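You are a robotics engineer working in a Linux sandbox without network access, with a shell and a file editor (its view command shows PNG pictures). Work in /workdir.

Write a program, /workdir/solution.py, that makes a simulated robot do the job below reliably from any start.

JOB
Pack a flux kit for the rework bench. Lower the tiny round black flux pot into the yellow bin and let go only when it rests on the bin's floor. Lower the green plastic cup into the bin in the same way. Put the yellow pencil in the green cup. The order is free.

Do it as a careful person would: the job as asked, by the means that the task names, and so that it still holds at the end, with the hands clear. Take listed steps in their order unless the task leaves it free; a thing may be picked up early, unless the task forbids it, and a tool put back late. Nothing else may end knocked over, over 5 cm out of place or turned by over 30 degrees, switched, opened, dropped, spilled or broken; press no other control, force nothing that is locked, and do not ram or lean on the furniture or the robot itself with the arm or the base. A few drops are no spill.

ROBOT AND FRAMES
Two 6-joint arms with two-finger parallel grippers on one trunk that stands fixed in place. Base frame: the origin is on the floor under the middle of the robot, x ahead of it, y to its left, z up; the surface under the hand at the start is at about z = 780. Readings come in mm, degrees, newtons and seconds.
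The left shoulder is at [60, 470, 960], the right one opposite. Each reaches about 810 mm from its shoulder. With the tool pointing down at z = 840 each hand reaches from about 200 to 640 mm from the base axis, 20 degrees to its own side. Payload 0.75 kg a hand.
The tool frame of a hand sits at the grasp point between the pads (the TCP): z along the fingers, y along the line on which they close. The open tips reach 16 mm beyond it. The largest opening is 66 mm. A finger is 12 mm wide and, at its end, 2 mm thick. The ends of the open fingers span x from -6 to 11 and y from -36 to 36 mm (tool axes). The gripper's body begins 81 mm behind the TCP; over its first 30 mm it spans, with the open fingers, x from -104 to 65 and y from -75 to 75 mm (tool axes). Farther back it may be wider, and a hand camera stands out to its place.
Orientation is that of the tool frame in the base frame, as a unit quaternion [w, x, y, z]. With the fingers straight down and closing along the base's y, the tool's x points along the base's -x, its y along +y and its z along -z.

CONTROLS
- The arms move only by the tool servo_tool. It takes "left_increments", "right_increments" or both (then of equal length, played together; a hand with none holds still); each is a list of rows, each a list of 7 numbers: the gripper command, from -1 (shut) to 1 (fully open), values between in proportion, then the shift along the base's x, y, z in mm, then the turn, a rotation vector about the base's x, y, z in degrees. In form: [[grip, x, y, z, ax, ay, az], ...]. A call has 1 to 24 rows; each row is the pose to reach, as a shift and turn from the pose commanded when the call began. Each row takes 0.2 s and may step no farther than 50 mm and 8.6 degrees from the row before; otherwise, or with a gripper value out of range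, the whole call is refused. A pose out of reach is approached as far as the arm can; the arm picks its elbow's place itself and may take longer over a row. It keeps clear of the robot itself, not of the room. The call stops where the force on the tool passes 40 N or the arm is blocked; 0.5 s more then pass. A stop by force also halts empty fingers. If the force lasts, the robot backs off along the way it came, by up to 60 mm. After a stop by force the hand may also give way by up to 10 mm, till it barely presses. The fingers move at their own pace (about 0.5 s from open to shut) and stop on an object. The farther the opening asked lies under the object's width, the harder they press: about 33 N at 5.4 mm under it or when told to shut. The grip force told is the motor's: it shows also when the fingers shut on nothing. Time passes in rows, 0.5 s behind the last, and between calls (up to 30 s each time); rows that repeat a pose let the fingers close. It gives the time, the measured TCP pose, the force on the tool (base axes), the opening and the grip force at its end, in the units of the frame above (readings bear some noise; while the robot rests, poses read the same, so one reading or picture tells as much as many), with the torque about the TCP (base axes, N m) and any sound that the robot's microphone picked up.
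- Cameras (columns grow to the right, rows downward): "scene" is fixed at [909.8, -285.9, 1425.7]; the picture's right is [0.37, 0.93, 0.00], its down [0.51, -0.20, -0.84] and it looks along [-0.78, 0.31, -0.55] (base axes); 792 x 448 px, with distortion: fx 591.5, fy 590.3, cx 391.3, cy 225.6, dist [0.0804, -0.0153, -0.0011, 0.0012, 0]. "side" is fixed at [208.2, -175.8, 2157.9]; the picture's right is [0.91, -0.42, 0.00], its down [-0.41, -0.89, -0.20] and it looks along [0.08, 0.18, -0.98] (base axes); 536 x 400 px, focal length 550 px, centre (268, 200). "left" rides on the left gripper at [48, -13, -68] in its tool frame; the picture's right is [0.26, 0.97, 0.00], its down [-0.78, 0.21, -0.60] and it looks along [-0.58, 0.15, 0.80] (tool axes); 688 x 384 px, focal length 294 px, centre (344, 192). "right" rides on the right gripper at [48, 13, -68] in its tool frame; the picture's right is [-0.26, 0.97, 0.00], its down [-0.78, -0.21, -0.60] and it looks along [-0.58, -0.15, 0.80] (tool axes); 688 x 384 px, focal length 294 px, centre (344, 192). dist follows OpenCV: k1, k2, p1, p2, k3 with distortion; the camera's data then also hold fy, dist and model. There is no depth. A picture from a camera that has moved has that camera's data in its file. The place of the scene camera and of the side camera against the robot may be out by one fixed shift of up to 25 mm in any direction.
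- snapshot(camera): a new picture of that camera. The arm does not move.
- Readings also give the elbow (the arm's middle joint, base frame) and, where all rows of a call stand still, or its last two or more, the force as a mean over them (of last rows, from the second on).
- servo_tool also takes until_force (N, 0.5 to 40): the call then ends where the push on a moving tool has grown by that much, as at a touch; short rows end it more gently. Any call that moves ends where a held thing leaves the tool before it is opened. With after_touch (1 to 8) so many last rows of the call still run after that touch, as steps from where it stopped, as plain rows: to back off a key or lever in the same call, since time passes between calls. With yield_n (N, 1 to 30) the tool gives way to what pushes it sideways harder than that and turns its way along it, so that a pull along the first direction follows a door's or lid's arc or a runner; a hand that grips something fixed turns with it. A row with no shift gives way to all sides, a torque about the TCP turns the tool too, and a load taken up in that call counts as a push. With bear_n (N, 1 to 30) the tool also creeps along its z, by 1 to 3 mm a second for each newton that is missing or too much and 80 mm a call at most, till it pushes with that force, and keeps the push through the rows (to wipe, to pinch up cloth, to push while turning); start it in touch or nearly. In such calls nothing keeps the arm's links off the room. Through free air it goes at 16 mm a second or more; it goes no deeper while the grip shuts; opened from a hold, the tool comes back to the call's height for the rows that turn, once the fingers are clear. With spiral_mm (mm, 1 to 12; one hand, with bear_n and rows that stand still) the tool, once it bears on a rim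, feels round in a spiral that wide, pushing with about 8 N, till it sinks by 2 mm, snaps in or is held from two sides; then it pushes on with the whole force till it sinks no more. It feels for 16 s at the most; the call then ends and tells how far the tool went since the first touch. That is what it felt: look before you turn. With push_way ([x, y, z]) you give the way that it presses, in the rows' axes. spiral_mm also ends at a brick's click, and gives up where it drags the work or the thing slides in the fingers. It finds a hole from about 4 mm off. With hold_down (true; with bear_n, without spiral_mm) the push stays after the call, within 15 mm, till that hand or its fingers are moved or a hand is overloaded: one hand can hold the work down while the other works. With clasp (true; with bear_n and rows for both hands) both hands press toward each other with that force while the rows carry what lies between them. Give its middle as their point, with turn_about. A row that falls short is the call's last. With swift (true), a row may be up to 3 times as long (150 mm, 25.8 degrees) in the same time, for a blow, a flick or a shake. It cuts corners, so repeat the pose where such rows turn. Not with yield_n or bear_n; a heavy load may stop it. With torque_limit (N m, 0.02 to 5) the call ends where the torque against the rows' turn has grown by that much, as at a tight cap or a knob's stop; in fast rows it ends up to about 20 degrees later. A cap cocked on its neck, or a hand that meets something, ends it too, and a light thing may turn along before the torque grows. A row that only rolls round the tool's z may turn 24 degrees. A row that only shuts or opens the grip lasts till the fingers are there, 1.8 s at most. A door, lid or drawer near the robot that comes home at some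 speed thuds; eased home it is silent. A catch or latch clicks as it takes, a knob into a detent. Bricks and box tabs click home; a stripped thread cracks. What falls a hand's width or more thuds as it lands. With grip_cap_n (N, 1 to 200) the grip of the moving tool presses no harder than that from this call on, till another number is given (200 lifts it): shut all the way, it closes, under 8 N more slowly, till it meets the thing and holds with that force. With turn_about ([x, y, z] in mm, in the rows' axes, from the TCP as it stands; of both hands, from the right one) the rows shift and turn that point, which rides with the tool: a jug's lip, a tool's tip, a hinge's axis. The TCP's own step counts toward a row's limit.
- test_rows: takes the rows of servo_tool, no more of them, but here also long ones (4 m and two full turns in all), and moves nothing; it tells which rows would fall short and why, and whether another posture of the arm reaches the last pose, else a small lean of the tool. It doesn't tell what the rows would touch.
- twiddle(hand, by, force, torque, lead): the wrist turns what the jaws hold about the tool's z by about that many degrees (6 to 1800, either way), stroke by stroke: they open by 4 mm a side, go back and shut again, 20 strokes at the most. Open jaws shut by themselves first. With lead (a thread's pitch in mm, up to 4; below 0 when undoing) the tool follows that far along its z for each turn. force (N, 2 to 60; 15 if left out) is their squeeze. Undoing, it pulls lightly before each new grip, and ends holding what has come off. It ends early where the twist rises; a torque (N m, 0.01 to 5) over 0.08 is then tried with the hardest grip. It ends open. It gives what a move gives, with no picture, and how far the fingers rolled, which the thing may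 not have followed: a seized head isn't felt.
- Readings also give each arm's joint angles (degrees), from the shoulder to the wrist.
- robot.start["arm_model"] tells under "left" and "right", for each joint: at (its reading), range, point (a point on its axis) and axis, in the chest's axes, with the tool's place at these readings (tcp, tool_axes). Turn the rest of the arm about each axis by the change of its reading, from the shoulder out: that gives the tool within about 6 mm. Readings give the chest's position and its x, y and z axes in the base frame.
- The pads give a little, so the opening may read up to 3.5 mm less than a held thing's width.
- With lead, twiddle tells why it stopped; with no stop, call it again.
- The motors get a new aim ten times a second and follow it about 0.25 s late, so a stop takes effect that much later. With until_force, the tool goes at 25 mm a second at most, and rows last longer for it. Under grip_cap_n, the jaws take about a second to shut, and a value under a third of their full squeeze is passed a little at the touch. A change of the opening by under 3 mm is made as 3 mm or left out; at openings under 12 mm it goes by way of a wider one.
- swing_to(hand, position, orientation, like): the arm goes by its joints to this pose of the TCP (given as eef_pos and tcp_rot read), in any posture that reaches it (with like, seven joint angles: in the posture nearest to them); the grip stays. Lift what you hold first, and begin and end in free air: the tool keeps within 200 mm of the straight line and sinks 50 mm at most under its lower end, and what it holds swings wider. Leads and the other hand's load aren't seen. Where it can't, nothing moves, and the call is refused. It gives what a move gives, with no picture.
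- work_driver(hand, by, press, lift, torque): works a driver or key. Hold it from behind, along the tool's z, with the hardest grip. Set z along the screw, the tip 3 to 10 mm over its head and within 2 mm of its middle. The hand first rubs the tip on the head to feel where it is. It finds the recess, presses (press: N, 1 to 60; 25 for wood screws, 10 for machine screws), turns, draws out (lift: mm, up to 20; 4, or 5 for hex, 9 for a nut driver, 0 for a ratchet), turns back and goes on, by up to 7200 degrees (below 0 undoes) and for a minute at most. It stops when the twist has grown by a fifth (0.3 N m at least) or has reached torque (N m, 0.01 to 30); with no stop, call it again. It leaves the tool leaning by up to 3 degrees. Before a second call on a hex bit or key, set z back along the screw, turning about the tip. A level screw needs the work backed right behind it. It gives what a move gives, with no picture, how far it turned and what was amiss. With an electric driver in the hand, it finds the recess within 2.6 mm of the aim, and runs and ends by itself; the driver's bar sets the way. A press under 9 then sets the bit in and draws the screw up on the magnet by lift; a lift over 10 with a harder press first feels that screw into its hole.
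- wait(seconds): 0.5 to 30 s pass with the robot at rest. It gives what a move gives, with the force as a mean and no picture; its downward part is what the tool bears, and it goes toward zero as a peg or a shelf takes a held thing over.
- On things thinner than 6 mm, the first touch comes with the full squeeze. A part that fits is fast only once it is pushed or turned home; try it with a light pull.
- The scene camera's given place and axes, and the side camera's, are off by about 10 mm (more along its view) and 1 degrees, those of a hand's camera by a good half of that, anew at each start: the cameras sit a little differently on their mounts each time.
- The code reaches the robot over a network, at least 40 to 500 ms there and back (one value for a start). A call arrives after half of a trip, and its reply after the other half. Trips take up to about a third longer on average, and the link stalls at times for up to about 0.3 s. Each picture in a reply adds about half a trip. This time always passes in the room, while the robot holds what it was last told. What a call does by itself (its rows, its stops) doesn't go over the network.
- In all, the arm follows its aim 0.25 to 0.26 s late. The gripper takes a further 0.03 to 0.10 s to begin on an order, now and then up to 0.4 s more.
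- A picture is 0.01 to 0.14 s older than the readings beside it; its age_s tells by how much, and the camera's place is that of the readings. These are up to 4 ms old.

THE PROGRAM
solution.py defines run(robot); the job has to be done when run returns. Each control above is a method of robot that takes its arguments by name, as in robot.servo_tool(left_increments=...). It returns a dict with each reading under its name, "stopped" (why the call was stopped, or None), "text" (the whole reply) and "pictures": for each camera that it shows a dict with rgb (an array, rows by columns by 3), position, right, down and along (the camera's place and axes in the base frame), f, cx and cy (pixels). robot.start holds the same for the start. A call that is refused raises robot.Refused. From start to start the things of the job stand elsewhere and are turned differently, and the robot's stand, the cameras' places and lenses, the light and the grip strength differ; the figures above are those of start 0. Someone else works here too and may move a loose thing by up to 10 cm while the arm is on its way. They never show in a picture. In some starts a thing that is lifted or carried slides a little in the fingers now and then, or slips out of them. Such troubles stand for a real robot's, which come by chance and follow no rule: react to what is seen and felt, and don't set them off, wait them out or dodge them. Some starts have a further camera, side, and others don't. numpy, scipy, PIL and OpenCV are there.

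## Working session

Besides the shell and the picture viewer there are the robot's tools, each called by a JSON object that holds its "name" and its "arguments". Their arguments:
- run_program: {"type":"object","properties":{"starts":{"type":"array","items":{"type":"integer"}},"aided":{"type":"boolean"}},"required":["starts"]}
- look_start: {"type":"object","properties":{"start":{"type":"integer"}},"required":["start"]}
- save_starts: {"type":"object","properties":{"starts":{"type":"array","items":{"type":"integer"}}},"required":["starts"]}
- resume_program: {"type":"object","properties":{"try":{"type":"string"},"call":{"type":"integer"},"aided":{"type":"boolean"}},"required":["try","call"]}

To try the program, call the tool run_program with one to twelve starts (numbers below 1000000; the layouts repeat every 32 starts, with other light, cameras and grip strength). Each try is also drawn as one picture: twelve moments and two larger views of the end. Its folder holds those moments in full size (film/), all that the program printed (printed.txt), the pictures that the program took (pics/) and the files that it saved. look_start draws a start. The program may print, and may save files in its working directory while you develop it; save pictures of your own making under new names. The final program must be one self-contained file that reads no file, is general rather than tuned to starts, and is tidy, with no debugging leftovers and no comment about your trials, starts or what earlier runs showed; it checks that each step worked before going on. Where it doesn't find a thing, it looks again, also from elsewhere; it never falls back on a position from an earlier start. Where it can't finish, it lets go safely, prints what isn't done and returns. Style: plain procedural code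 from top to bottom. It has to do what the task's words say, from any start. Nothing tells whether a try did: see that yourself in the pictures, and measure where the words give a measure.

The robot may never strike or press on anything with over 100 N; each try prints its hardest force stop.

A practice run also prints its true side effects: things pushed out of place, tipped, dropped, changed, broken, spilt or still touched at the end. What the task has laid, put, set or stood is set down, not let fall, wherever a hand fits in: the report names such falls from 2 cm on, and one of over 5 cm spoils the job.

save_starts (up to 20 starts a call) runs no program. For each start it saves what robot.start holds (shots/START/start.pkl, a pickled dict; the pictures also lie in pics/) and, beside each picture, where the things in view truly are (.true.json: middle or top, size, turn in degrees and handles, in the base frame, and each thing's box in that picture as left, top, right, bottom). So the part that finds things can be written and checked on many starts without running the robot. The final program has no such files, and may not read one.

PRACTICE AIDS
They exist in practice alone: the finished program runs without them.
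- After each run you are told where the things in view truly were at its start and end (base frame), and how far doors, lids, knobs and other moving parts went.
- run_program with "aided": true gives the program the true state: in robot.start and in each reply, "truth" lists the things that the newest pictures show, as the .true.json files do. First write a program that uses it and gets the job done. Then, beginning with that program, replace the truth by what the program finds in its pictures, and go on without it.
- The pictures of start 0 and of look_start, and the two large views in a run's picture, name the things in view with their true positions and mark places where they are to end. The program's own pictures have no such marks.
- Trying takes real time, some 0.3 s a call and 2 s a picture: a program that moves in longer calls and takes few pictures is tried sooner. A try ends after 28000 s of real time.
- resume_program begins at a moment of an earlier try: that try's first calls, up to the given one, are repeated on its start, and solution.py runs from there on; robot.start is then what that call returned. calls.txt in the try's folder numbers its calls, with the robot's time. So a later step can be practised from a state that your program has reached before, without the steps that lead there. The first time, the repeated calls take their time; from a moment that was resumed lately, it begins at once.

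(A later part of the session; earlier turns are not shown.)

```bash
cd /workdir && cat src/a_core.py src/b_cam.py
```

```text
"""Pack a flux kit: flux pot and green cup into the yellow bin, pencil into the cup.

Units are mm and degrees, in the base frame. A pose is a pair (rotation matrix, position).
"""
import itertools

import cv2
import numpy as np
from scipy.ndimage import map_coordinates, percentile_filter
from scipy.optimize import least_squares, minimize
from scipy.spatial.transform import Rotation

HANDS = ("right", "left")
JOINTS = [0, 1, 3, 4, 5, 6]          # the six real joints among the seven that are read
UP = np.array([0.0, 0.0, 1.0])
TABLE = 780.0
MAX_GAP = 66.0
NOTHING = np.zeros((0, 3))

arms = {}     # per hand: link lengths, limits, calibration, last grip command, points of what it holds
state = {}    # the robot and its latest reply
world = {}    # where the things were last seen


# ---------------------------------------------------------------- kinematics

def turn(axis, degrees):
    """Rotation matrices about the x, y or z axis; degrees may be an array."""
    vector = np.radians(np.asarray(degrees, float))[..., None] * np.eye(3)["xyz".index(axis)]
    return Rotation.from_rotvec(vector.reshape(-1, 3)).as_matrix().reshape(vector.shape + (3,))


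def facing(yaw, pitch=0.0, roll=0.0):
    """Tool orientation: fingers down, leaning back by pitch about the closing line, turned by yaw."""
    return turn("z", yaw) @ turn("y", pitch) @ turn("x", roll) @ np.diag([-1.0, 1.0, -1.0])


def unit(vector):
    return vector / np.linalg.norm(vector, axis=-1, keepdims=True)


def heading(degrees):
    return turn("z", degrees)[..., 0]


def read_arm(start, hand):
    model = start["arm_model"][hand]
    point = np.array(model["point"])
    upper = point[3] - point[1]
    return {"sign": model["axis"][0][2],
            "shoulder": point[1] + np.round(start["chest position"]),
            "upper": np.linalg.norm(upper),
            "bend": np.degrees(np.arccos(unit(upper)[2])) - model["at"][1],
            "fore": np.linalg.norm(point[5] - point[3]),
            "hand": np.linalg.norm(model["tcp"] - point[5]),
            "limits": np.array(model["range"])[JOINTS],
            "offsets": np.zeros(6), "mount": np.zeros(6), "grip": 1.0, "holds": None, "load": NOTHING}


def forward(hand, joints):
    """Tool poses for joint angles."""
    arm, q = arms[hand], np.moveaxis(np.asarray(joints, float), -1, 0)
    plane = turn("z", arm["sign"] * q[0])
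    upper = plane @ turn("y", q[1] + arm["bend"])
    fore = plane @ turn("y", q[1] + q[2] - 90)
    tool = fore @ turn("x", arm["sign"] * q[3]) @ turn("y", q[4]) @ turn("x", arm["sign"] * q[5]) @ turn("y", 90)
    return tool, (arm["shoulder"] + arm["upper"] * upper[..., 2] + arm["fore"] * fore[..., 0]
                  + arm["hand"] * tool[..., 2])


def inverse(hand, rotation, position):
    """Joint angles for tool poses, and the room left to the limits of joints and reach."""
    arm = arms[hand]
    wrist = position - arm["hand"] * rotation[..., 2] - arm["shoulder"]
    span, a, b = np.linalg.norm(wrist, axis=-1), arm["upper"], arm["fore"]
    azimuth = np.degrees(np.arctan2(wrist[..., 1], wrist[..., 0]))
    lean = np.degrees(np.arccos(wrist[..., 2] / span)
                      - np.arccos(np.clip((a * a + span ** 2 - b * b) / (2 * a * span), -1, 1)))
    fold = np.degrees(np.arccos(np.clip((span ** 2 - a * a - b * b) / (2 * a * b), -1, 1)))
    fore = turn("z", azimuth) @ turn("y", lean + fold - 90)
    m = np.swapaxes(fore, -1, -2) @ rotation @ turn("y", -90)
    joints = np.stack([arm["sign"] * azimuth, lean - arm["bend"], fold + arm["bend"],
                       arm["sign"] * np.degrees(np.arctan2(m[..., 1, 0], -m[..., 2, 0])),
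                       np.degrees(np.arccos(np.clip(m[..., 0, 0], -1, 1))),
                       arm["sign"] * np.degrees(np.arctan2(m[..., 0, 1], m[..., 0, 2]))], -1)
    read = joints - arm["offsets"]
    room = np.minimum(read - arm["limits"][:, 0], arm["limits"][:, 1] - read).min(-1)
    return joints, np.minimum.reduce([room, joints[..., 4] - 15, (a + b - span) / 2])


def corrected(hand, joints, rotation, position, offsets):
    """Poses reckoned from the motors, moved to where the joints' zero offsets truly put them."""
    told_rotation, told_position = forward(hand, joints)
    true_rotation, true_position = forward(hand, joints + offsets)
    change = true_rotation @ np.swapaxes(told_rotation, -1, -2)
    return change @ rotation, true_position + np.einsum("...ij,...j->...i", change, position - told_position)


def read_joints(hand):
    return np.array(state["reply"][hand + "_joint angles"])[JOINTS]


def read_pose(hand):
    w, x, y, z = state["reply"][hand + "_tcp_rot"]
    return Rotation.from_quat([x, y, z, w]).as_matrix(), np.array(state["reply"][hand + "_eef_pos"])


def tool_pose(hand):
    return corrected(hand, read_joints(hand), *read_pose(hand), arms[hand]["offsets"])


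def finger_gap(hand):
    return state["reply"][hand + "_finger_gap"]


def other_hand(hand):
    return HANDS[hand == "right"]


# ---------------------------------------------------------------- hand cameras and self-calibration

# Cross-sections of a finger: z along the tool, its span in x, inner and outer face from the pad plane.
FINGER = np.array([[16, -2, 8.5, 0, 2], [10, -4, 10, 0, 4], [3, -6.5, 11.5, 0.5, 7], [-3, -8.5, 13, 1, 9.5],
                   [-10, -11, 15, 1, 13], [-18, -15, 18, 1, 18], [-26, -20, 22, 2, 23], [-34, -24, 26, 2, 27],
                   [-46, -29, 29, 3, 29], [-60, -25, 25, 3, 28], [-72, -20, 20, 3, 27]])
# Points on the outline of a fingertip as its camera sees it: x, distance from the pad plane, z.
TIP_OUTLINE = np.array([[x, -0.25, 16] for x in (0.3, 3.3, 6.3)]
                       + [[-1.73 - 0.324 * k, -0.25 + 0.085 * k, 16 - k] for k in (2, 6, 10, 14)]
                       + [[8.28 + 0.217 * k, 0.89 + 0.39 * k, 16 - k] for k in (2, 6, 10, 14)])


def finger_corners(gap, side):
    return np.array([[x, side * (gap / 2 + y), z] for z, x0, x1, y0, y1 in FINGER
                     for x in (x0, x1) for y in (y0, y1)])


def seated(rotation, position, mount):
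    return rotation @ Rotation.from_rotvec(mount[:3], degrees=True).as_matrix(), position + rotation @ mount[3:]


def camera_pose(view, calibration=None):
    """True pose of the camera of a view; its columns are the picture's right, down and along."""
    arm = arms[view["hand"]]
    offsets, mount = calibration or (arm["offsets"], arm["mount"])
    return seated(*corrected(view["hand"], view["joints"], *view["told"], offsets), mount)


def project(view, points):
    """Pixels of base-frame points, and their depths."""
    rotation, position = view["pose"]
    local = (points - position) @ rotation
    return local[..., :2] / np.maximum(local[..., 2:], 5.0) * view["f"] + view["centre"], local[..., 2]


def sample(image, pixels, mode="nearest"):
    return map_coordinates(image, np.moveaxis(pixels, -1, 0)[::-1], order=1, mode=mode)


def outline_mask(view, points, grow=0):
    """Pixels covered by the convex hull of base-frame points."""
    mask = np.zeros(view["rgb"].shape[:2], np.uint8)
    pixels, depth = project(view, points)
    if (depth > 5).any():
        hull = cv2.convexHull(np.round(np.clip(pixels, -6000, 6000) * 8).astype(np.int32))
        cv2.fillConvexPoly(mask, hull, 1, shift=3)
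    if grow:
        mask = cv2.dilate(mask, cv2.getStructuringElement(cv2.MORPH_ELLIPSE, (2 * grow + 1,) * 2))
    return mask > 0


def place_view(view, margin=7):
    """Works out where a view was taken from and which of its pixels the fingers leave free."""
    hand = view["hand"]
    view["pose"] = camera_pose(view)
    view["tool"] = rotation, position = corrected(hand, view["joints"], *view["read"], arms[hand]["offsets"])
    left, right = (outline_mask(view, position + finger_corners(view["gap"], side) @ rotation.T, margin)
                   for side in (-1, 1))
    view["free"] = ~(left | right)


def make_view(hand, picture):
    view = {"hand": hand, "rgb": np.asarray(picture["rgb"], np.uint8), "f": picture["f"],
            "centre": np.array([picture["cx"], picture["cy"]]) - 0.5,
            "told": (np.array([picture["right"], picture["down"], picture["along"]]).T,
                     np.array(picture["position"])),
            "joints": read_joints(hand), "read": read_pose(hand), "gap": finger_gap(hand)}
    place_view(view)
    return view


def match_views(group):
    """Rows of (view, other view, x, y, other x, other y): sight lines to one spot, in camera axes."""
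    sift, matcher = cv2.SIFT_create(1500, contrastThreshold=0.012), cv2.BFMatcher()
    spots = []
    for view in group:
        free = cv2.erode(view["free"].astype(np.uint8), np.ones((25, 25), np.uint8))
        keys, notes = sift.detectAndCompute(cv2.cvtColor(view["rgb"], cv2.COLOR_RGB2GRAY), free)
        pixels = np.array([key.pt for key in keys]).reshape(-1, 2) - 0.25
        spots.append(((pixels - view["centre"]) / view["f"], notes))
    rows = [np.zeros((0, 6))]
    for (i, (here, notes)), (j, (there, others)) in itertools.combinations(enumerate(spots), 2):
        if min(len(here), len(there)) < 12:
            continue
        pairs = np.array([(best.queryIdx, best.trainIdx) for best, second in matcher.knnMatch(notes, others, k=2)
                          if best.distance < 0.75 * second.distance])
        if len(pairs) < 12:
            continue
        a, b = here[pairs[:, 0]], there[pairs[:, 1]]
        _, fits = cv2.findEssentialMat(a, b, np.eye(3), cv2.RANSAC, 0.999, 1.2 / group[i]["f"])
        if fits is not None and fits.sum() >= 10:
            rows.append(np.c_[np.tile([i, j], (len(a), 1)), a, b][fits.ravel() > 0])
    return np.vstack(rows)


def finger_outline(group):
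    """Signed distance in pixels from the outline of the fingers, which are dark in all views."""
    red = np.percentile([view["rgb"][..., 0] for view in group], 70, axis=0)
    dark = (red < np.percentile(red, [25, 60]).mean()).astype(np.uint8)
    outside, inside = (cv2.distanceTransform(mask, cv2.DIST_L2, 5) for mask in (1 - dark, dark))
    return cv2.GaussianBlur(outside - inside, (0, 0), 0.8)


def softened(errors, scale):
    """Errors whose squares grow only slowly beyond the scale, so that outliers count little."""
    return np.sign(errors) * scale * np.sqrt(np.log1p((errors / scale) ** 2))


def calibrate(views):
    """Fits the joints' zero offsets and the cameras' seats so that the sight lines of all views meet,
    meet on the table where they show it, and the fingertips appear where they are seen.
    Returns the number of matches that bear this out."""
    groups = [[view for view in views if view["hand"] == hand] for hand in HANDS]
    matches = match_views(groups[0] + groups[1])
    if len(matches) < 60:
        return 0
    which = matches[:, :2].astype(int).T
    sights = unit(np.stack([np.c_[matches[:, k:k + 2], np.ones(len(matches))] for k in (2, 4)]))
    stacks = [{"hand": hand, "joints": np.array([view["joints"] for view in group]),
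               "told": [np.array([view["told"][k] for view in group]) for k in (0, 1)]}
              for hand, group in zip(HANDS, groups)]
    outlines = [finger_outline(group) for group in groups]
    spread = np.r_[np.tile([2, 0.5, 0.5, 3, 3, 3, 0.4, 0.4, 0.4, 5, 5, 5], 2), 0.5]

    def misses(x):
        poses = [camera_pose(stack, (y[:6], y[6:])) for stack, y in zip(stacks, x[:24].reshape(2, 12))]
        rotation, position = (np.concatenate(part) for part in zip(*poses))
        (a, b), (p, q) = np.einsum("knij,knj->kni", rotation[which], sights), position[which]
        normal = np.cross(a, b)
        square = np.maximum((normal ** 2).sum(1), 1e-6)
        s, t = ((np.cross(q - p, d) * normal).sum(1) / square for d in (b, a))
        pixel = np.maximum(np.hypot(s, t), 150.0) / views[0]["f"]
        height = (p + s[:, None] * a + q + t[:, None] * b)[:, 2] / 2 - TABLE - x[24]
        return ((q - p) * normal).sum(1) / np.sqrt(square) / pixel, height, np.sqrt(square) / pixel

    def tip_misses(view, outline, mount):
        tips = np.vstack([(TIP_OUTLINE + [0, view["gap"] / 2, 0]) * [1, side, 1] for side in (-1, 1)])
        seat = dict(view, pose=seated(*view["told"], mount))
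        return sample(outline, project(seat, view["read"][1] + tips @ view["read"][0].T)[0])

    def residuals(x, flat, scale):
        miss, height, weight = misses(x)
        tips = [tip_misses(group[0], outline, y[6:])
                for group, outline, y in zip(groups, outlines, x[:24].reshape(2, 12))]
        return np.r_[softened(np.r_[miss, (height * weight)[flat]], scale),
                     2 * softened(np.concatenate(tips), 2 * scale), 2 * x / spread]

    x, flat = np.zeros(25), np.zeros(len(matches), bool)
    for scale, band in ((8, 0), (2, 0), (0.8, 8), (0.6, 3), (0.6, 2), (0.6, 0)):
        x = least_squares(residuals, x, args=(flat, scale), x_scale=spread, ftol=1e-5, max_nfev=25).x
        miss, height, weight = misses(x)
        near = (abs(miss) < 1.5) & (weight > 0.1)
        if band and near.any():
            levels = np.arange(-band, band + 0.1, 0.5) if band > 3 else np.zeros(1)
            level = max(levels, key=lambda z: (abs(height[near] - z) < 2.0).sum())
            flat = near & (abs(height - level) < min(band, 3))
    for hand, y in zip(HANDS, x[:24].reshape(2, 12)):
        arms[hand]["offsets"], arms[hand]["mount"] = y[:6], y[6:]
    for view in views:
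        place_view(view)
    return int((abs(miss) < 1).sum())
```

```bash
cd /workdir && cat src/c_see.py
```

```text
# ---------------------------------------------------------------- the things and how they are found

# Walls of the bin in its own frame (x0, x1, y0, y1, z0, z1); its low front lies towards -y.
BIN_BOXES = np.array([[-73.5, 73.5, -116, 116, 0, 3], [-73.5, -70, -116, 116, 0, 125], [70, 73.5, -116, 116, 0, 125],
                      [-73.5, 73.5, 112, 116, 0, 125], [-73.5, 73.5, 100, 116, 110, 125],
                      [-73.5, 73.5, -116, -112, 0, 65], [-73.5, -60, -116, -112, 0, 125],
                      [60, 73.5, -116, -112, 0, 125]], float)
BIN_FLOOR = TABLE + 4
CUP_HEIGHT, CUP_TOP, CUP_FOOT, CUP_FLOOR = 105.0, 34.8, 25.3, 3.0
POT_HEIGHT, POT_RADIUS = 18.0, 10.5
PENCIL_LENGTH, PENCIL_RADIUS = 83.0, 3.7
MAP = np.array([[150.0, -640.0], [760.0, 640.0]])     # the part of the table that the hands work over


def circle(radius, z, count=24):
    return radius * heading(np.arange(count) * 360 / count) + z * UP


SHAPES = {"bin": [np.array(list(itertools.product(*box.reshape(3, 2)))) for box in BIN_BOXES],
          "cup": [np.vstack([circle(CUP_FOOT, 0), circle(CUP_TOP, CUP_HEIGHT, 40)])],
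          "pot": [np.vstack([circle(POT_RADIUS - 0.8, 0), circle(POT_RADIUS, POT_HEIGHT)])],
          "pencil": [np.vstack([circle(radius, x, 6) for radius, x in ((PENCIL_RADIUS, -PENCIL_LENGTH / 2),
                               (PENCIL_RADIUS, PENCIL_LENGTH / 2 - 7), (1.5, PENCIL_LENGTH / 2))])[:, ::-1]
                     + PENCIL_RADIUS * UP]}


def placed(points, place):
    """Points of a thing's own frame in the base frame; a place is (x, y, z of its foot, yaw)."""
    return points @ turn("z", place[3]).T + place[:3]


def local(points, place):
    return (points - place[:3]) @ turn("z", place[3])


def tints(view):
    """Per pixel, how much it looks like each thing: for the bin and the cup from -1 (no) to 1 (yes)."""
    if "tints" not in view:
        red, green, blue = np.moveaxis(cv2.GaussianBlur(view["rgb"].astype(np.float32), (0, 0), 0.7), -1, 0)
        ruddy, sunny = np.log((red + 4) / (green + 4)), np.log((green + 4) / (blue + 4))
        cup = np.clip(np.minimum.reduce([(np.where(red < 50, 0.25, 0.12) * sunny - ruddy) / 0.15, (sunny + 0.05) / 0.1,
                                         (120 - green) / 20, (90 - red) / 20]), -1, 1)
        cup[(cup < 0) & (red < 30)] *= 0.2
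        yellow = np.minimum.reduce([(sunny - 1.95 * ruddy - 0.27) / 0.15, (ruddy + 0.15) / 0.1, (red - 40) / 10])
        view["tints"] = {"bin": np.clip(yellow, -1, 1) * (cup < 0), "cup": cup,
                         "warm": np.log((red + 20) / (blue + 20)), "light": np.log(green + 12),
                         "yellow": np.log(np.maximum(green - blue, 0) + 12)}
    return view["tints"]


def unhidden(view, things):
    """The pixels of a view that neither the fingers nor the given things cover."""
    free = view["free"].copy()
    for name in things:
        if name in world:
            free &= ~outline_mask(view, placed(np.vstack(SHAPES[name]), world[name]), 3)
    return free


def table_grid(low, high, z, pitch):
    x, y = np.meshgrid(np.arange(low[0], high[0], pitch), np.arange(low[1], high[1], pitch), indexing="ij")
    return np.dstack([x, y, np.full(x.shape, z)])


def laid_flat(view, image, free, grid):
    """An image as seen from straight above on a grid, and a weight: 0 where unseen, more where seen from near."""
    pixels, depth = project(view, grid)
    pixels = pixels.astype(np.float32)
    seen = cv2.remap(free.astype(np.float32), pixels, None, cv2.INTER_LINEAR) > 0.99
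    sight = view["pose"][1] - grid
    distance = np.linalg.norm(sight, axis=-1)
    weight = seen * (depth > 20) * np.clip(sight[..., 2] / distance, 0, 1) ** 2 * 250 / np.maximum(distance, 150)
    return cv2.remap(image, pixels, None, cv2.INTER_LINEAR, borderMode=cv2.BORDER_REPLICATE), weight


def blur(image, sigma):
    return cv2.GaussianBlur(image.astype(np.float32), (0, 0), sigma)


def coverage(name, place, scenes):
    """How much of a thing's colour its outline at a place takes in, and how much of that outline is in sight."""
    parts = [placed(part, place) for part in SHAPES[name]]
    found = seen = 0.0
    for view, tint, free in scenes:
        mask = np.zeros(tint.shape, np.uint8)
        for part in parts:
            mask |= outline_mask(view, part)
        found += cv2.mean(tint, mask)[0] * cv2.countNonZero(mask)
        seen += cv2.countNonZero(mask & free)
    return found, seen


def scene_of(name, view):
    """A view with a thing's tint in it; the pot and the pencil are told from what lies round their last place."""
    tint, free = tints(view), view["free"]
    if name in ("bin", "cup"):
        image, free = tint[name], free & ((tint["bin"] <= 0) | (name == "bin"))
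    else:
        near = outline_mask(view, placed(SHAPES[name][0], world[name]), 45) & free
        near = near if near.any() else free
        if name == "pot":
            image = 2 - 4 * tint["warm"] / max(np.percentile(tint["warm"][near], 75), 0.25)
            image = np.minimum(image, (np.percentile(tint["light"][near], 75) + 0.5 - tint["light"]) / 0.2)
        else:
            image = (tint["yellow"] - np.median(tint["yellow"][near]) - 0.3) / 0.15
    return view, (np.clip(image, -1, 1) * free).astype(np.float32), free.astype(np.uint8)


def fit_outline(name, place, scenes, step):
    """Moves a place until the thing's outline covers its colour best in all views."""
    free = [0, 1, 3] if name in ("bin", "pencil") else [0, 1]

    def shifted(x):
        return place + x @ np.eye(4)[free]

    simplex = np.vstack([np.zeros(len(free)), step * np.diag([1, 1, 0.5][:len(free)])])
    best = minimize(lambda x: -coverage(name, shifted(x), scenes)[0], simplex[0], method="Nelder-Mead",
                    options={"initial_simplex": simplex, "xatol": step / 30, "fatol": np.inf, "maxfev": 150})
    return shifted(best.x)


def find_vessel(name, group, low, high, foot=TABLE):
    """The place of the bin or the cup within a rectangle of the table, or None."""
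    scenes = [scene_of(name, view) for view in group]
    size = {"bin": 40.0, "cup": 10.0}[name]
    total, weights = 0.0, 0.2
    for height in (30, 60, 90):
        grid = table_grid(np.array(low) - 3 * size, np.array(high) + 3 * size, foot + height, 4.0)
        for view, tint, free in scenes:
            flat, weight = laid_flat(view, tint, free, grid)
            total, weights = total + flat * weight, weights + weight
    votes = blur(total / weights, size / 4)
    x, y = grid[np.unravel_index(votes.argmax(), votes.shape)][:2]
    seeds = [np.array([x, y, foot, yaw]) for yaw in (range(0, 360, 15) if name == "bin" else [0])]
    if name in world:
        seeds.append(np.r_[world[name][:2], foot, world[name][3]])
    place = fit_outline(name, max(seeds, key=lambda seed: coverage(name, seed, scenes)[0]), scenes, 15.0)
    if name == "bin":
        place = max((place, place + [0, 0, 0, 180]), key=lambda seed: coverage(name, seed, scenes)[0])
    place = fit_outline(name, place, scenes, 4.0)
    found, seen = coverage(name, place, scenes)
    state["debug"] = (found / max(seen, 1), seen)
    return place if seen > 1500 and found > 0.3 * seen else None


def silhouette(view, points):
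    """Spots along the outline of a convex thing in a view, and the directions across it in the picture."""
    pixels = project(view, points)[0]
    corners = cv2.convexHull(pixels.astype(np.float32), returnPoints=False).ravel()
    spots, across = [], []
    for a, b in zip(corners, np.roll(corners, 1)):
        side = pixels[b] - pixels[a]
        count = int(min(np.linalg.norm(side), 600) / 3) + 1
        spots.append(points[a] + (np.arange(count)[:, None] + 0.5) / count * (points[b] - points[a]))
        across.append(np.tile(unit(side[::-1] * [1, -1]), (count, 1)))
    return np.vstack(spots), np.vstack(across)


def edge_strength(view, spots, across, width):
    """How sharply the colour changes across outlines, from 0 to 1."""
    pixels = project(view, spots)[0]
    light, warm = (sample(image, pixels + width * across) - sample(image, pixels - width * across)
                   for image in (tints(view)["light"], tints(view)["warm"]))
    seen = sample(view["free"].astype(np.float32), pixels, "constant")
    return (np.tanh(np.hypot(light, 2 * warm) / 0.4) * seen).sum(-1) / (seen.sum(-1) + 10)


def fit_edges(name, place, view):
    """Shifts a place by up to a centimetre so that the thing's outline lies on the edges in a close view.
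    Returns None where no sharp outline with the thing's colour in it is there."""
    for step, reach, width in ((1.0, 10, 3.0), (0.3, 5, 1.5)):
        spots, across = silhouette(view, placed(SHAPES[name][0], place))
        shifts = step * np.array(list(itertools.product(*[range(-reach, reach + 1)] * 2, [0])))
        strength = edge_strength(view, spots + shifts[:, None], across, width)
        place = place + np.r_[shifts[strength.argmax()], 0]
    found, seen = coverage(name, place, [scene_of(name, view)])
    state["debug"] = strength.max(), found / max(seen, 1), place - world[name]
    return place if strength.max() > 0.45 and found > -0.2 * seen else None


def fit_held_cup(view, load):
    """The points of a held cup in the tool frame, turned and slid so that its outline and rim lie on a view's edges."""
    rotation, position = view["tool"]
    likely = np.array([4, 10, 4, 5, 1.5, 5])        # it turns most easily about the closing line, and slides across it
    random, fits = np.random.default_rng(0), []

    def moved(points, x):
        return points @ Rotation.from_rotvec(-x[..., :3], degrees=True).as_matrix() + x[..., None, 3:]

    for pivot in (-15, 0, 15):
        mean, spread = pivot * np.eye(6)[1], np.diag(likely ** 2)
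        for width in (10, 8, 6, 5, 4, 3, 2, 2):
            shape = position + moved(load, mean) @ rotation.T
            spots, across = (np.vstack(part)[::2] for part in zip(silhouette(view, shape), silhouette(view, shape[24:])))
            spots = Rotation.from_rotvec(-mean[:3], degrees=True).apply((spots - position) @ rotation - mean[3:])
            x = random.multivariate_normal(mean, spread, 500)
            scores = (edge_strength(view, position + moved(spots, x) @ rotation.T, across, width)
                      - 0.003 * ((x / likely) ** 2).sum(1))
            best = x[np.argsort(scores)[-25:]]
            mean, spread = best.mean(0), 1.6 * np.cov(best.T)
        fits.append((scores.max(), mean))
    score, x = max(fits, key=lambda fit: fit[0])
    state["debug"] = score, x
    return moved(load, x) if score > 0.55 else load


def bin_has_moved(view):
    """Whether much more yellow lies within the bin's outline at another place than at its last one."""
    scenes = [(view, np.maximum(tint, 0), free) for _, tint, free in [scene_of("bin", view)]]
    before = coverage("bin", world["bin"], scenes)[0]
    after = coverage("bin", fit_outline("bin", world["bin"], scenes, 30.0), scenes)[0]
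    state["debug"] = before, after
    return after > 1.05 * before + 50


def pencil_in_cup(view):
    """Whether something of the pencil's colour, which is orange in the cup's shade, shows within the cup's rim."""
    opening = outline_mask(view, placed(circle(CUP_TOP - 4, CUP_HEIGHT), world["cup"])) & view["free"]
    red, green, blue = np.log(blur(view["rgb"], 1.0)[opening] + 10).T
    state["debug"] = [np.percentile(red - green - 0.2 * (green - blue), 98)]
    return opening.any() and np.percentile(red - green - 0.2 * (green - blue), 98) > 0.05


def standing_out(tint, rank, group, grid, hidden_by):
    """Top views of how a tint differs from its percentile nearby, of that percentile, and of the views' weight."""
    total, around, weights = 0.0, 0.0, 1e-3
    for view in group:
        flat, weight = laid_flat(view, tints(view)[tint], unhidden(view, hidden_by), grid)
        coarse, seen = flat[3::7, 3::7], weight[3::7, 3::7] > 0
        if seen.any():
            filled = np.where(seen, coarse, blur(coarse * seen, 4) / np.maximum(blur(seen, 4), 1e-4))
            ground = cv2.resize(percentile_filter(filled, rank, size=11), flat.shape[::-1])
            total, around, weights = total + (flat - ground) * weight, around + ground * weight, weights + weight
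    return tuple(np.broadcast_to(image, grid.shape[:2]) for image in (total / weights, around / weights, weights))


def blobs(image, level, grid):
    """For each patch above a level: its middle, the direction, length and width of its extent, and its mask."""
    count, labels, stats, _ = cv2.connectedComponentsWithStats((image > level).astype(np.uint8))
    for label in range(1, count):
        if 120 < stats[label, cv2.CC_STAT_AREA] < 1500:
            points = grid[labels == label][:, :2]
            middle = points.mean(0)
            axes = np.linalg.svd(points - middle, full_matrices=False)[2]
            low, high = np.percentile((points - middle) @ axes.T, [0.5, 99.5], axis=0)
            yield middle + (low[0] + high[0]) / 2 * axes[0], axes[0], *(high - low + 1), labels == label


def find_pot(group, low, high, foot=TABLE, hidden_by=("bin", "cup")):
    """The place of the pot: a small, dark, colourless spot with the table's or the bin's colour round it."""
    grid = table_grid(low, high, foot + POT_HEIGHT / 2, 1.0)
    warm, around, weights = standing_out("warm", 70, group, grid, hidden_by)
    light = standing_out("light", 50, group, grid, hidden_by)[0]
    grey = np.clip(-warm / np.maximum(around, 0.25), -1, 1)
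    best, place = 0.3, None
    state["debug"] = []
    for middle, _, length, width, mask in blobs(blur(grey, 1.0), 0.4, grid):
        distance = np.linalg.norm(grid[..., :2] - middle, axis=-1)
        ring = (distance > 19) & (distance < 26) & (weights > 0.05)
        if 16 < width < 27 and length < 40 and ring.sum() > 450 and light[mask].mean() < 0.05:
            score = (grey[distance < 8].mean() - np.percentile(abs(grey[ring]), 65) - 0.01 * (length - width)
                     - 3 * max(0.4 - around[ring].mean(), 0))
            state["debug"].append((middle.round(), round(length), round(width), round(score, 2), round(light[mask].mean(),2), round(around[ring].mean(),2)))
            if score > best:
                best, place = score, np.r_[middle, foot, 0]
    return place


def find_pencil(group, low, high, foot=TABLE, hidden_by=("bin", "cup")):
    """The place of the pencil, a light yellow stripe of its size; the yaw leads from its blunt end to its point."""
    grid = table_grid(low, high, foot + PENCIL_RADIUS, 1.0)
    yellow = standing_out("yellow", 50, group, grid, hidden_by)[0]
    light = standing_out("light", 50, group, grid, hidden_by)[0]
    best, place = 0.3, None
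    state["debug"] = []
    for middle, way, length, width, mask in blobs(blur(yellow, 0.8), 0.33, grid):
        ring = (cv2.dilate(mask.astype(np.uint8), np.ones((21, 21), np.uint8)) > 0) & (blur(mask, 2) < 0.02)
        if abs(length - PENCIL_LENGTH) < 12 and 4 < width < 13 and light[mask].mean() > 0.15:
            score = yellow[mask].mean() - abs(yellow[ring]).mean()
            along = (grid[mask][:, :2] - middle) @ way
            ends = [yellow[mask][sign * along > length / 2 - 8].sum() for sign in (1, -1)]
            way = way if ends[0] < ends[1] else -way
            state["debug"].append((middle.round(), round(length), round(width), round(score, 2), round(min(ends)/max(ends),2)))
            if score > best:
                best, place = score, np.r_[middle, foot, np.degrees(np.arctan2(way[1], way[0]))]
    return place


def map_clutter(group):
    """Distances over the table from whatever else lies on it; the wider such a thing, the higher it is taken to be."""
    grid = table_grid(*MAP, TABLE, 4.0)
    flats = [laid_flat(view, np.dstack([tints(view)["warm"], tints(view)["light"]]), unhidden(view, ("bin", "cup")),
                       grid) for view in group]
    colours, weights = (np.array(part) for part in zip(*flats))
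    warm, light = np.median(colours[(weights > 0.1) & (abs(grid[..., 0] - 400) < 100)], axis=0)
    wood = (colours[..., 0] > 0.6 * warm) & (colours[..., 1] < light + 0.4)
    other = (weights * wood).sum(0) < 0.22 * weights.sum(0)
    for name, reach in (("pot", (22, 22)), ("pencil", (55, 14))):
        if name in world:
            other &= (abs(local(grid, world[name])[..., :2]) > reach).any(-1)
    other = cv2.morphologyEx(other.astype(np.uint8), cv2.MORPH_CLOSE, np.ones((3, 3), np.uint8))
    other = cv2.medianBlur(other, 3)
    state["clutter"] = []
    for height, core in ((22, 1), (62, 9)):
        mask = cv2.erode(other, np.ones((core, core), np.uint8))
        outside, inside = (cv2.distanceTransform(part, cv2.DIST_L2, 5) for part in (1 - mask, mask))
        state["clutter"].append((TABLE + height, 4 * np.clip(outside - inside, -50, 50)))
```

```bash
cd /workdir && cat src/d_plan.py
```

```text
# ---------------------------------------------------------------- choosing poses

SAFE = TABLE + 160        # whatever stays above this clears all things on the near part of the table
OPEN = {"pot": 46.0, "pencil": 34.0, "cup": 36.0}       # finger gaps for going round each thing
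LOOSE = {"pot": 36.0, "pencil": 15.0, "cup": 24.0}      # and for letting it go
PAD_X = 3.2               # middle of the pads along the tool's x
# Boxes of the gripper's body in the tool frame: rail, its top plate, motor, camera housing and its lower corner.
BODY = [(-17, 17, -75, 75, -97, -70), (-30, 30, -35, 35, -97, -90), (-40, 12, -16, 16, -130, -84),
        (-113, -62, -22, 22, -137, -113), (-108, -92, -22, 22, -113, -94)]


def hand_points(hand, gap):
    """Points on the fingers, and points on the rest of the hand, in the tool frame."""
    body = [np.array(list(itertools.product(*(np.linspace(a, b, int((b - a) / 30) + 2)
                                              for a, b in np.reshape(box, (3, 2)))))) for box in BODY]
    ball = unit(np.array([p for p in itertools.product((-1.0, 0, 1), repeat=3) if any(p)]))
    body.append([53, 14 if hand == "right" else -14, -77] + 14 * ball)
    body += [circle(42, z, 10) for z in (-130, -170, -210, -240)]
    return np.vstack([finger_corners(gap, side) for side in (-1, 1)]), np.vstack(body)


def beside_or_above(sideways, upward):
    """Distance from an upright prism, given the distances from its outline and from its top."""
    return np.hypot(np.maximum(sideways, 0), np.maximum(upward, 0)) + np.minimum(np.maximum(sideways, upward), 0)


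def clearance(points, into=(), around=("bin", "cup")):
    """Distance of points from the robot's stand and from the things that they are to go into or around.
    All of these count as solid from their top down, so the way straight up from a clear point is clear too."""
    x, y, z = np.moveaxis(points, -1, 0)
    gaps = [beside_or_above(x - 195, z - 840), beside_or_above(np.hypot(x - 60, abs(y) - 470) - 100, z - 1020)]
    for name in {*into, *around} & set(world):
        u, v, w = np.moveaxis(local(points, world[name]), -1, 0)
        if name == "bin":
            sideways = (np.minimum.reduce([70 - abs(u), v + 112, 100 - v]) if name in into
                        else beside_or_above(abs(u) - 75, abs(v) - 118))
            gaps.append(beside_or_above(sideways, w - 125))
        elif name == "cup":
            inner = np.interp(w, [0, CUP_HEIGHT], [CUP_FOOT, CUP_TOP]) - 2.3
            gaps.append(beside_or_above(inner - np.hypot(u, v) if name in into else np.hypot(u, v) - CUP_TOP,
                                        w - CUP_HEIGHT))
        else:
            gaps.append(beside_or_above(np.hypot(u, v) - POT_RADIUS, w - POT_HEIGHT))
    return np.minimum.reduce(gaps)


def clutter_clearance(points):
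    cells = ((points[..., :2] - MAP[0]) / 4)[..., ::-1]
    return np.minimum.reduce([beside_or_above(sample(image, cells), points[..., 2] - top)
                              for top, image in state["clutter"]])


def raised(rotations, positions, points):
    """Poses lifted as far as needed for the given tool-frame points to stay above the safe height."""
    lowest = positions[..., 2] + (rotations[..., 2, :] @ points.T).min(-1)
    return positions + np.maximum(SAFE - lowest, 0)[..., None] * UP


def within_reach(hand, rotations, positions):
    """Poses drawn in towards the shoulder, at the same height, where the arm would be nearly straight."""
    arm = arms[hand]
    wrist = positions - arm["hand"] * rotations[..., 2] - arm["shoulder"]
    most = np.sqrt(np.maximum((arm["upper"] + arm["fore"] - 16) ** 2 - wrist[..., 2:] ** 2, 0))
    level = wrist * [1, 1, 0]
    return positions - unit(level) * np.maximum(np.linalg.norm(level, axis=-1, keepdims=True) - most, 0)


def rate_poses(hand, rotations, positions, gap, load=NOTHING, carried=NOTHING, wanted=18.0, **obstacles):
    """Scores poses by their clearance, up to the wanted one, and by the arm's room to its limits.
    Poses that touch something, or that the arm can't reach from above, score minus infinity."""
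    fingers, body = hand_points(hand, gap)
    points = np.vstack([body, fingers, load])
    above = raised(rotations, positions, np.vstack([points, carried]))
    drawn_in = within_reach(hand, rotations, above)
    room = np.minimum(inverse(hand, rotations, positions)[1],
                      inverse(hand, rotations, drawn_in)[1] + 6 - 0.2 * np.linalg.norm(above - drawn_in, axis=1))
    scores = np.full(len(room), -np.inf)
    fit = np.flatnonzero(room > 8)
    for some in np.array_split(fit, len(fit) // 1000 + 1):
        spots = positions[some, None] + points @ np.swapaxes(rotations[some], 1, 2)
        free = np.minimum(clearance(spots, **obstacles).min(1), 2 * (spots[:, :len(body), 2].min(1) - TABLE - 4))
        scores[some] = np.where(free > 0.2 * wanted, 20 * np.minimum(free / wanted, 1) + 0.01 * free
                                + 0.5 * np.minimum(room[some], 14) + 0.02 * room[some], -np.inf)
        if not obstacles.get("into"):
            scores[some] += 0.8 * np.minimum(clutter_clearance(spots).min(1) - 14, 0)
    return scores


def combinations(*ranges):
    return [axis.ravel() for axis in np.meshgrid(*ranges, indexing="ij")]


def best_of(hand, rotations, positions, scores):
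    """The best of the scored poses as a plan (score, rotation, position), but none that proved to be blocked."""
    for blocked_hand, rotation, position in state["blocked"]:
        alike = (np.linalg.norm(positions - position, axis=1) < 25) & ((rotations * rotation).sum((1, 2)) > 2.9)
        scores = np.where(alike & (blocked_hand == hand), -np.inf, scores)
    best = scores.argmax()
    return scores[best], rotations[best], positions[best]


def pinch_point(rotations, height, tip_gap):
    """The point on the pads' middle line that is at a height over the table when the tips are tip_gap over it."""
    up = rotations[..., 2, :]
    corner = np.minimum(up[..., 0] * FINGER[0, 1], up[..., 0] * FINGER[0, 2]) + up[..., 2] * FINGER[0, 0]
    depth = (corner + height - tip_gap - up[..., 0] * PAD_X) / up[..., 2]
    return np.stack([np.full(depth.shape, PAD_X), np.zeros(depth.shape), depth], -1)


def tcp_for(rotations, point, target):
    """Where the TCP has to be for a point of the tool frame to lie on a target."""
    return target - np.einsum("...ij,...j->...i", rotations, np.broadcast_to(point, rotations.shape[:-1]))


def in_bin(name):
    return name in world and all(abs(local(world[name][:3], world["bin"])[:2]) < (70, 112))


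def bin_round(name):
    """What a hand has to go into to get at a thing."""
    return ("bin",) if in_bin(name) else ()


def free_spots(near, count, around):
    """The spots of the table next to a point that have room to put something down on for a while.
    They keep farther from the table's edge than any of the things has been seen."""
    x, y = combinations(np.arange(min(place[0] for place in world.values()) + 30, 560, 20), np.arange(-440, 441, 20))
    spots = np.c_[x, y, np.full(len(x), TABLE)]
    crowded = np.minimum(clearance(spots, around=around), clutter_clearance(spots)) < 55
    return spots[np.lexsort([np.linalg.norm(spots - near, axis=1), crowded])[:count]]


def pot_pinch(yaw, pitch, feet):
    rotations = facing(yaw, pitch)
    return rotations, tcp_for(rotations, pinch_point(rotations, 14, 8.5), feet + 14 * UP)


def plan_pot_pick(hand, pitch):
    poses = pot_pinch(np.arange(0, 360, 5), pitch, world["pot"][:3])
    return best_of(hand, *poses, rate_poses(hand, *poses, OPEN["pot"], into=bin_round("pot")))


def plan_pot_set(hand, pitch):
    """Where to set the pot down in the bin: away from where the cup will best go."""
    yaw, u, v = combinations(np.arange(0, 360, 10), np.arange(-48, 49, 4.0), np.arange(-36, 25, 10.0))
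    feet = placed(np.c_[u, v, np.full(len(u), BIN_FLOOR - TABLE)], world["bin"])
    poses = pot_pinch(world["bin"][3] + yaw, pitch, feet)
    scores = rate_poses(hand, *poses, OPEN["pot"], into=("bin",))
    return best_of(hand, *poses, scores + 0.01 * (np.linalg.norm(feet - arms["left"]["shoulder"], axis=1) - 650))


def pencil_pinch(way, pitch, spots, roll=0.0):
    """Poses with the tips on the table at spots under the pencil, the hand leaning back from the given way."""
    rotations = turn("z", way + 180 * (pitch > 0)) @ turn("x", roll) @ facing(0, pitch)
    corner = np.stack(np.broadcast_arrays(np.interp(pitch, [-15, 15], FINGER[0, [2, 1]]), 0, FINGER[0, 0]), -1)
    return rotations, tcp_for(rotations, corner, spots)


def plan_pencil_pick(hand):
    """A grip near one end with the hand leaning along the pencil, so that it can be stood nearly upright.
    The more the hand leans, and the nearer the end it holds, the deeper the pencil reaches into the cup."""
    by_point, pitch = combinations([0, 1], [-50, -45, -40, 35, 40])
    way = world["pencil"][3] + 180 * by_point
    spots = world["pencil"][:3] - heading(way) * (PENCIL_LENGTH / 2 - 10 - 2 * by_point)[:, None]
    poses = pencil_pinch(way, pitch, spots)
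    scores = rate_poses(hand, *poses, OPEN["pencil"], wanted=14)
    return best_of(hand, *poses, scores + 0.4 * (abs(pitch) - 50) - 3 * by_point)


def plan_pencil_move(hand):
    """Plans to take the pencil in whatever way there is room for, and to lay it where the leaning grip has room."""
    spots = free_spots(world["pencil"][:3], 60, ("bin", "cup", "pot"))
    ways, spot = combinations(np.arange(0, 360, 20), np.arange(len(spots)))
    spots = spots[spot]
    later = (rate_poses(hand, *pencil_pinch(ways, -50, spots - 32 * heading(ways)), OPEN["pencil"])
             - 0.01 * np.linalg.norm(spots - world["pencil"][:3], axis=1))
    flip, pitch, roll, along = combinations([0, 180], [-45, -30, -15, 0, 15, 30], [-16, -8, 0, 8, 16], [-26, -13, 0, 13, 26])
    way = world["pencil"][3]
    takes = pencil_pinch(way + flip, pitch, world["pencil"][:3] + along[:, None] * heading(way), roll)
    scores = rate_poses(hand, *takes, OPEN["pencil"], wanted=14) - 0.05 * abs(pitch) - 0.1 * abs(along) - 0.3 * abs(roll)
    take = best_of(hand, *takes, scores)
    k = np.linalg.norm(takes[1] - take[2], axis=1).argmin()
    lays = pencil_pinch(ways + flip[k], pitch[k], spots + along[k] * heading(ways), roll[k])
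    lay = best_of(hand, *lays, (rate_poses(hand, *lays, OPEN["pencil"]) + later) / 2)
    return min(take[0], lay[0]), take, lay


def pencil_load(ends):
    return np.vstack([end + circle(PENCIL_RADIUS, 0, 6) for end in ends])


def plan_pencil_set(hand, ends):
    """A pose that stands the pencil, whose ends are given in the tool frame, as deep in the cup as the fingers fit."""
    yaw, lean, aside, drop = combinations(np.arange(0, 360, 15), [12, 16, 20, 24, 28], [10, 14, 18, 22],
                                          np.arange(2, 30, 3.0))
    span = ends[1] - ends[0]
    side = np.sign(-span[0])
    rotations = facing(yaw, np.degrees(np.arctan2(-span[0], span[2])) - side * lean)
    ahead = side * (np.linalg.norm(span) * np.sin(np.radians(lean)) - aside)
    spots = world["cup"][:3] + heading(yaw) * ahead[:, None] + (CUP_FLOOR + drop)[:, None] * UP
    positions = tcp_for(rotations, ends[1], spots)
    scores = rate_poses(hand, rotations, positions, LOOSE["pencil"], pencil_load(ends), wanted=6,
                        into=("cup", *bin_round("cup")))
    return best_of(hand, rotations, positions, scores - 0.8 * drop)


def rim_pinch(pitch, side):
    """The cup's points in the tool frame when the fingers pinch its wall squarely, just under the rim."""
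    slope = np.degrees(np.arctan2(CUP_TOP - CUP_FOOT, CUP_HEIGHT))
    rotation = turn("x", -side * slope) @ facing(0, pitch)
    spot = np.array([0, side * (CUP_TOP - 2.3), CUP_HEIGHT - 10])
    return (SHAPES["cup"][0] - tcp_for(rotation, pinch_point(rotation, 12, 0), spot)) @ rotation


def stood(load, yaw, feet):
    """Poses that stand a cup, given by its points in the tool frame, upright on the feet."""
    foot = load[:24].mean(0)
    axis = unit(load[24:].mean(0) - foot)
    ahead = unit(np.cross([0, 1, 0], axis))
    rotations = turn("z", yaw) @ np.array([ahead, np.cross(axis, ahead), axis])
    return rotations, tcp_for(rotations, foot, feet)


def plan_cup_pick(hand, load):
    poses = stood(load, np.arange(0, 360, 10), world["cup"][:3])
    return best_of(hand, *poses, rate_poses(hand, *poses, OPEN["cup"], carried=load, into=bin_round("cup"),
                                            around=("bin",)))


def plan_cup_set(hand, load):
    yaw, u, v = combinations(np.arange(0, 360, 15), np.arange(-20, 21, 10.0), np.arange(-60, 51, 10.0))
    feet = placed(np.c_[u, v, np.full(len(u), BIN_FLOOR - TABLE)], world["bin"])
    poses = stood(load, yaw, feet)
    scores = rate_poses(hand, *poses, LOOSE["cup"], load, wanted=24, into=("bin",), around=("pot",))
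    if in_bin("pot"):
        scores[np.linalg.norm(feet - world["pot"][:3], axis=1) < CUP_FOOT + POT_RADIUS] = -np.inf
    return best_of(hand, *poses, scores)


def plan_cup_move(hand, load):
    """Where to stand the cup on the table so that the other hand can take it from there too."""
    shoulder = arms[other_hand(hand)]["shoulder"]
    spots = free_spots(shoulder, 400, ("bin", "pot"))
    yaw, spot = combinations(np.arange(0, 360, 30), np.arange(len(spots)))
    poses = stood(load, yaw, spots[spot])
    scores = rate_poses(hand, *poses, OPEN["cup"], load, wanted=28, around=("bin",))
    return best_of(hand, *poses, scores - 0.1 * np.maximum(np.linalg.norm(spots - shoulder, axis=1)[spot] - 540, 0))


def plan_look(hand, target, earlier):
    """A pose from which the hand's camera sees a spot from above, from another side than in the earlier views."""
    yaw, pitch = combinations(np.arange(0, 360, 15), [-30, -15, 0, 15])
    rotations = facing(yaw, pitch)
    camera = np.array([48.0, 13 if hand == "right" else -13, -68])
    sight = rotations @ unit(np.array([-0.3, -0.008 * camera[1], 1.0]))
    eyes = target - sight * ((SAFE + 110 + 25 * (len(earlier) % 3) - target[2]) / -sight[:, 2])[:, None]
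    positions = tcp_for(rotations, camera, eyes)
    scores = rate_poses(hand, rotations, positions, MAX_GAP) - 25 * (1 + sight[:, 2])
    if (abs(local(target, world["bin"])[:2]) > (75, 118)).any():
        ray = target - sight[:, None] * np.linspace(25, 160, 10)[:, None]
        scores += 0.5 * np.minimum(clearance(ray, around=("bin",)).min(1) - 25, 0)
    for view in earlier:
        scores -= 8 * np.maximum(rotations[:, :2, 0] @ view["tool"][0][:2, 0], 0)
    return best_of(hand, rotations, positions, scores)
```

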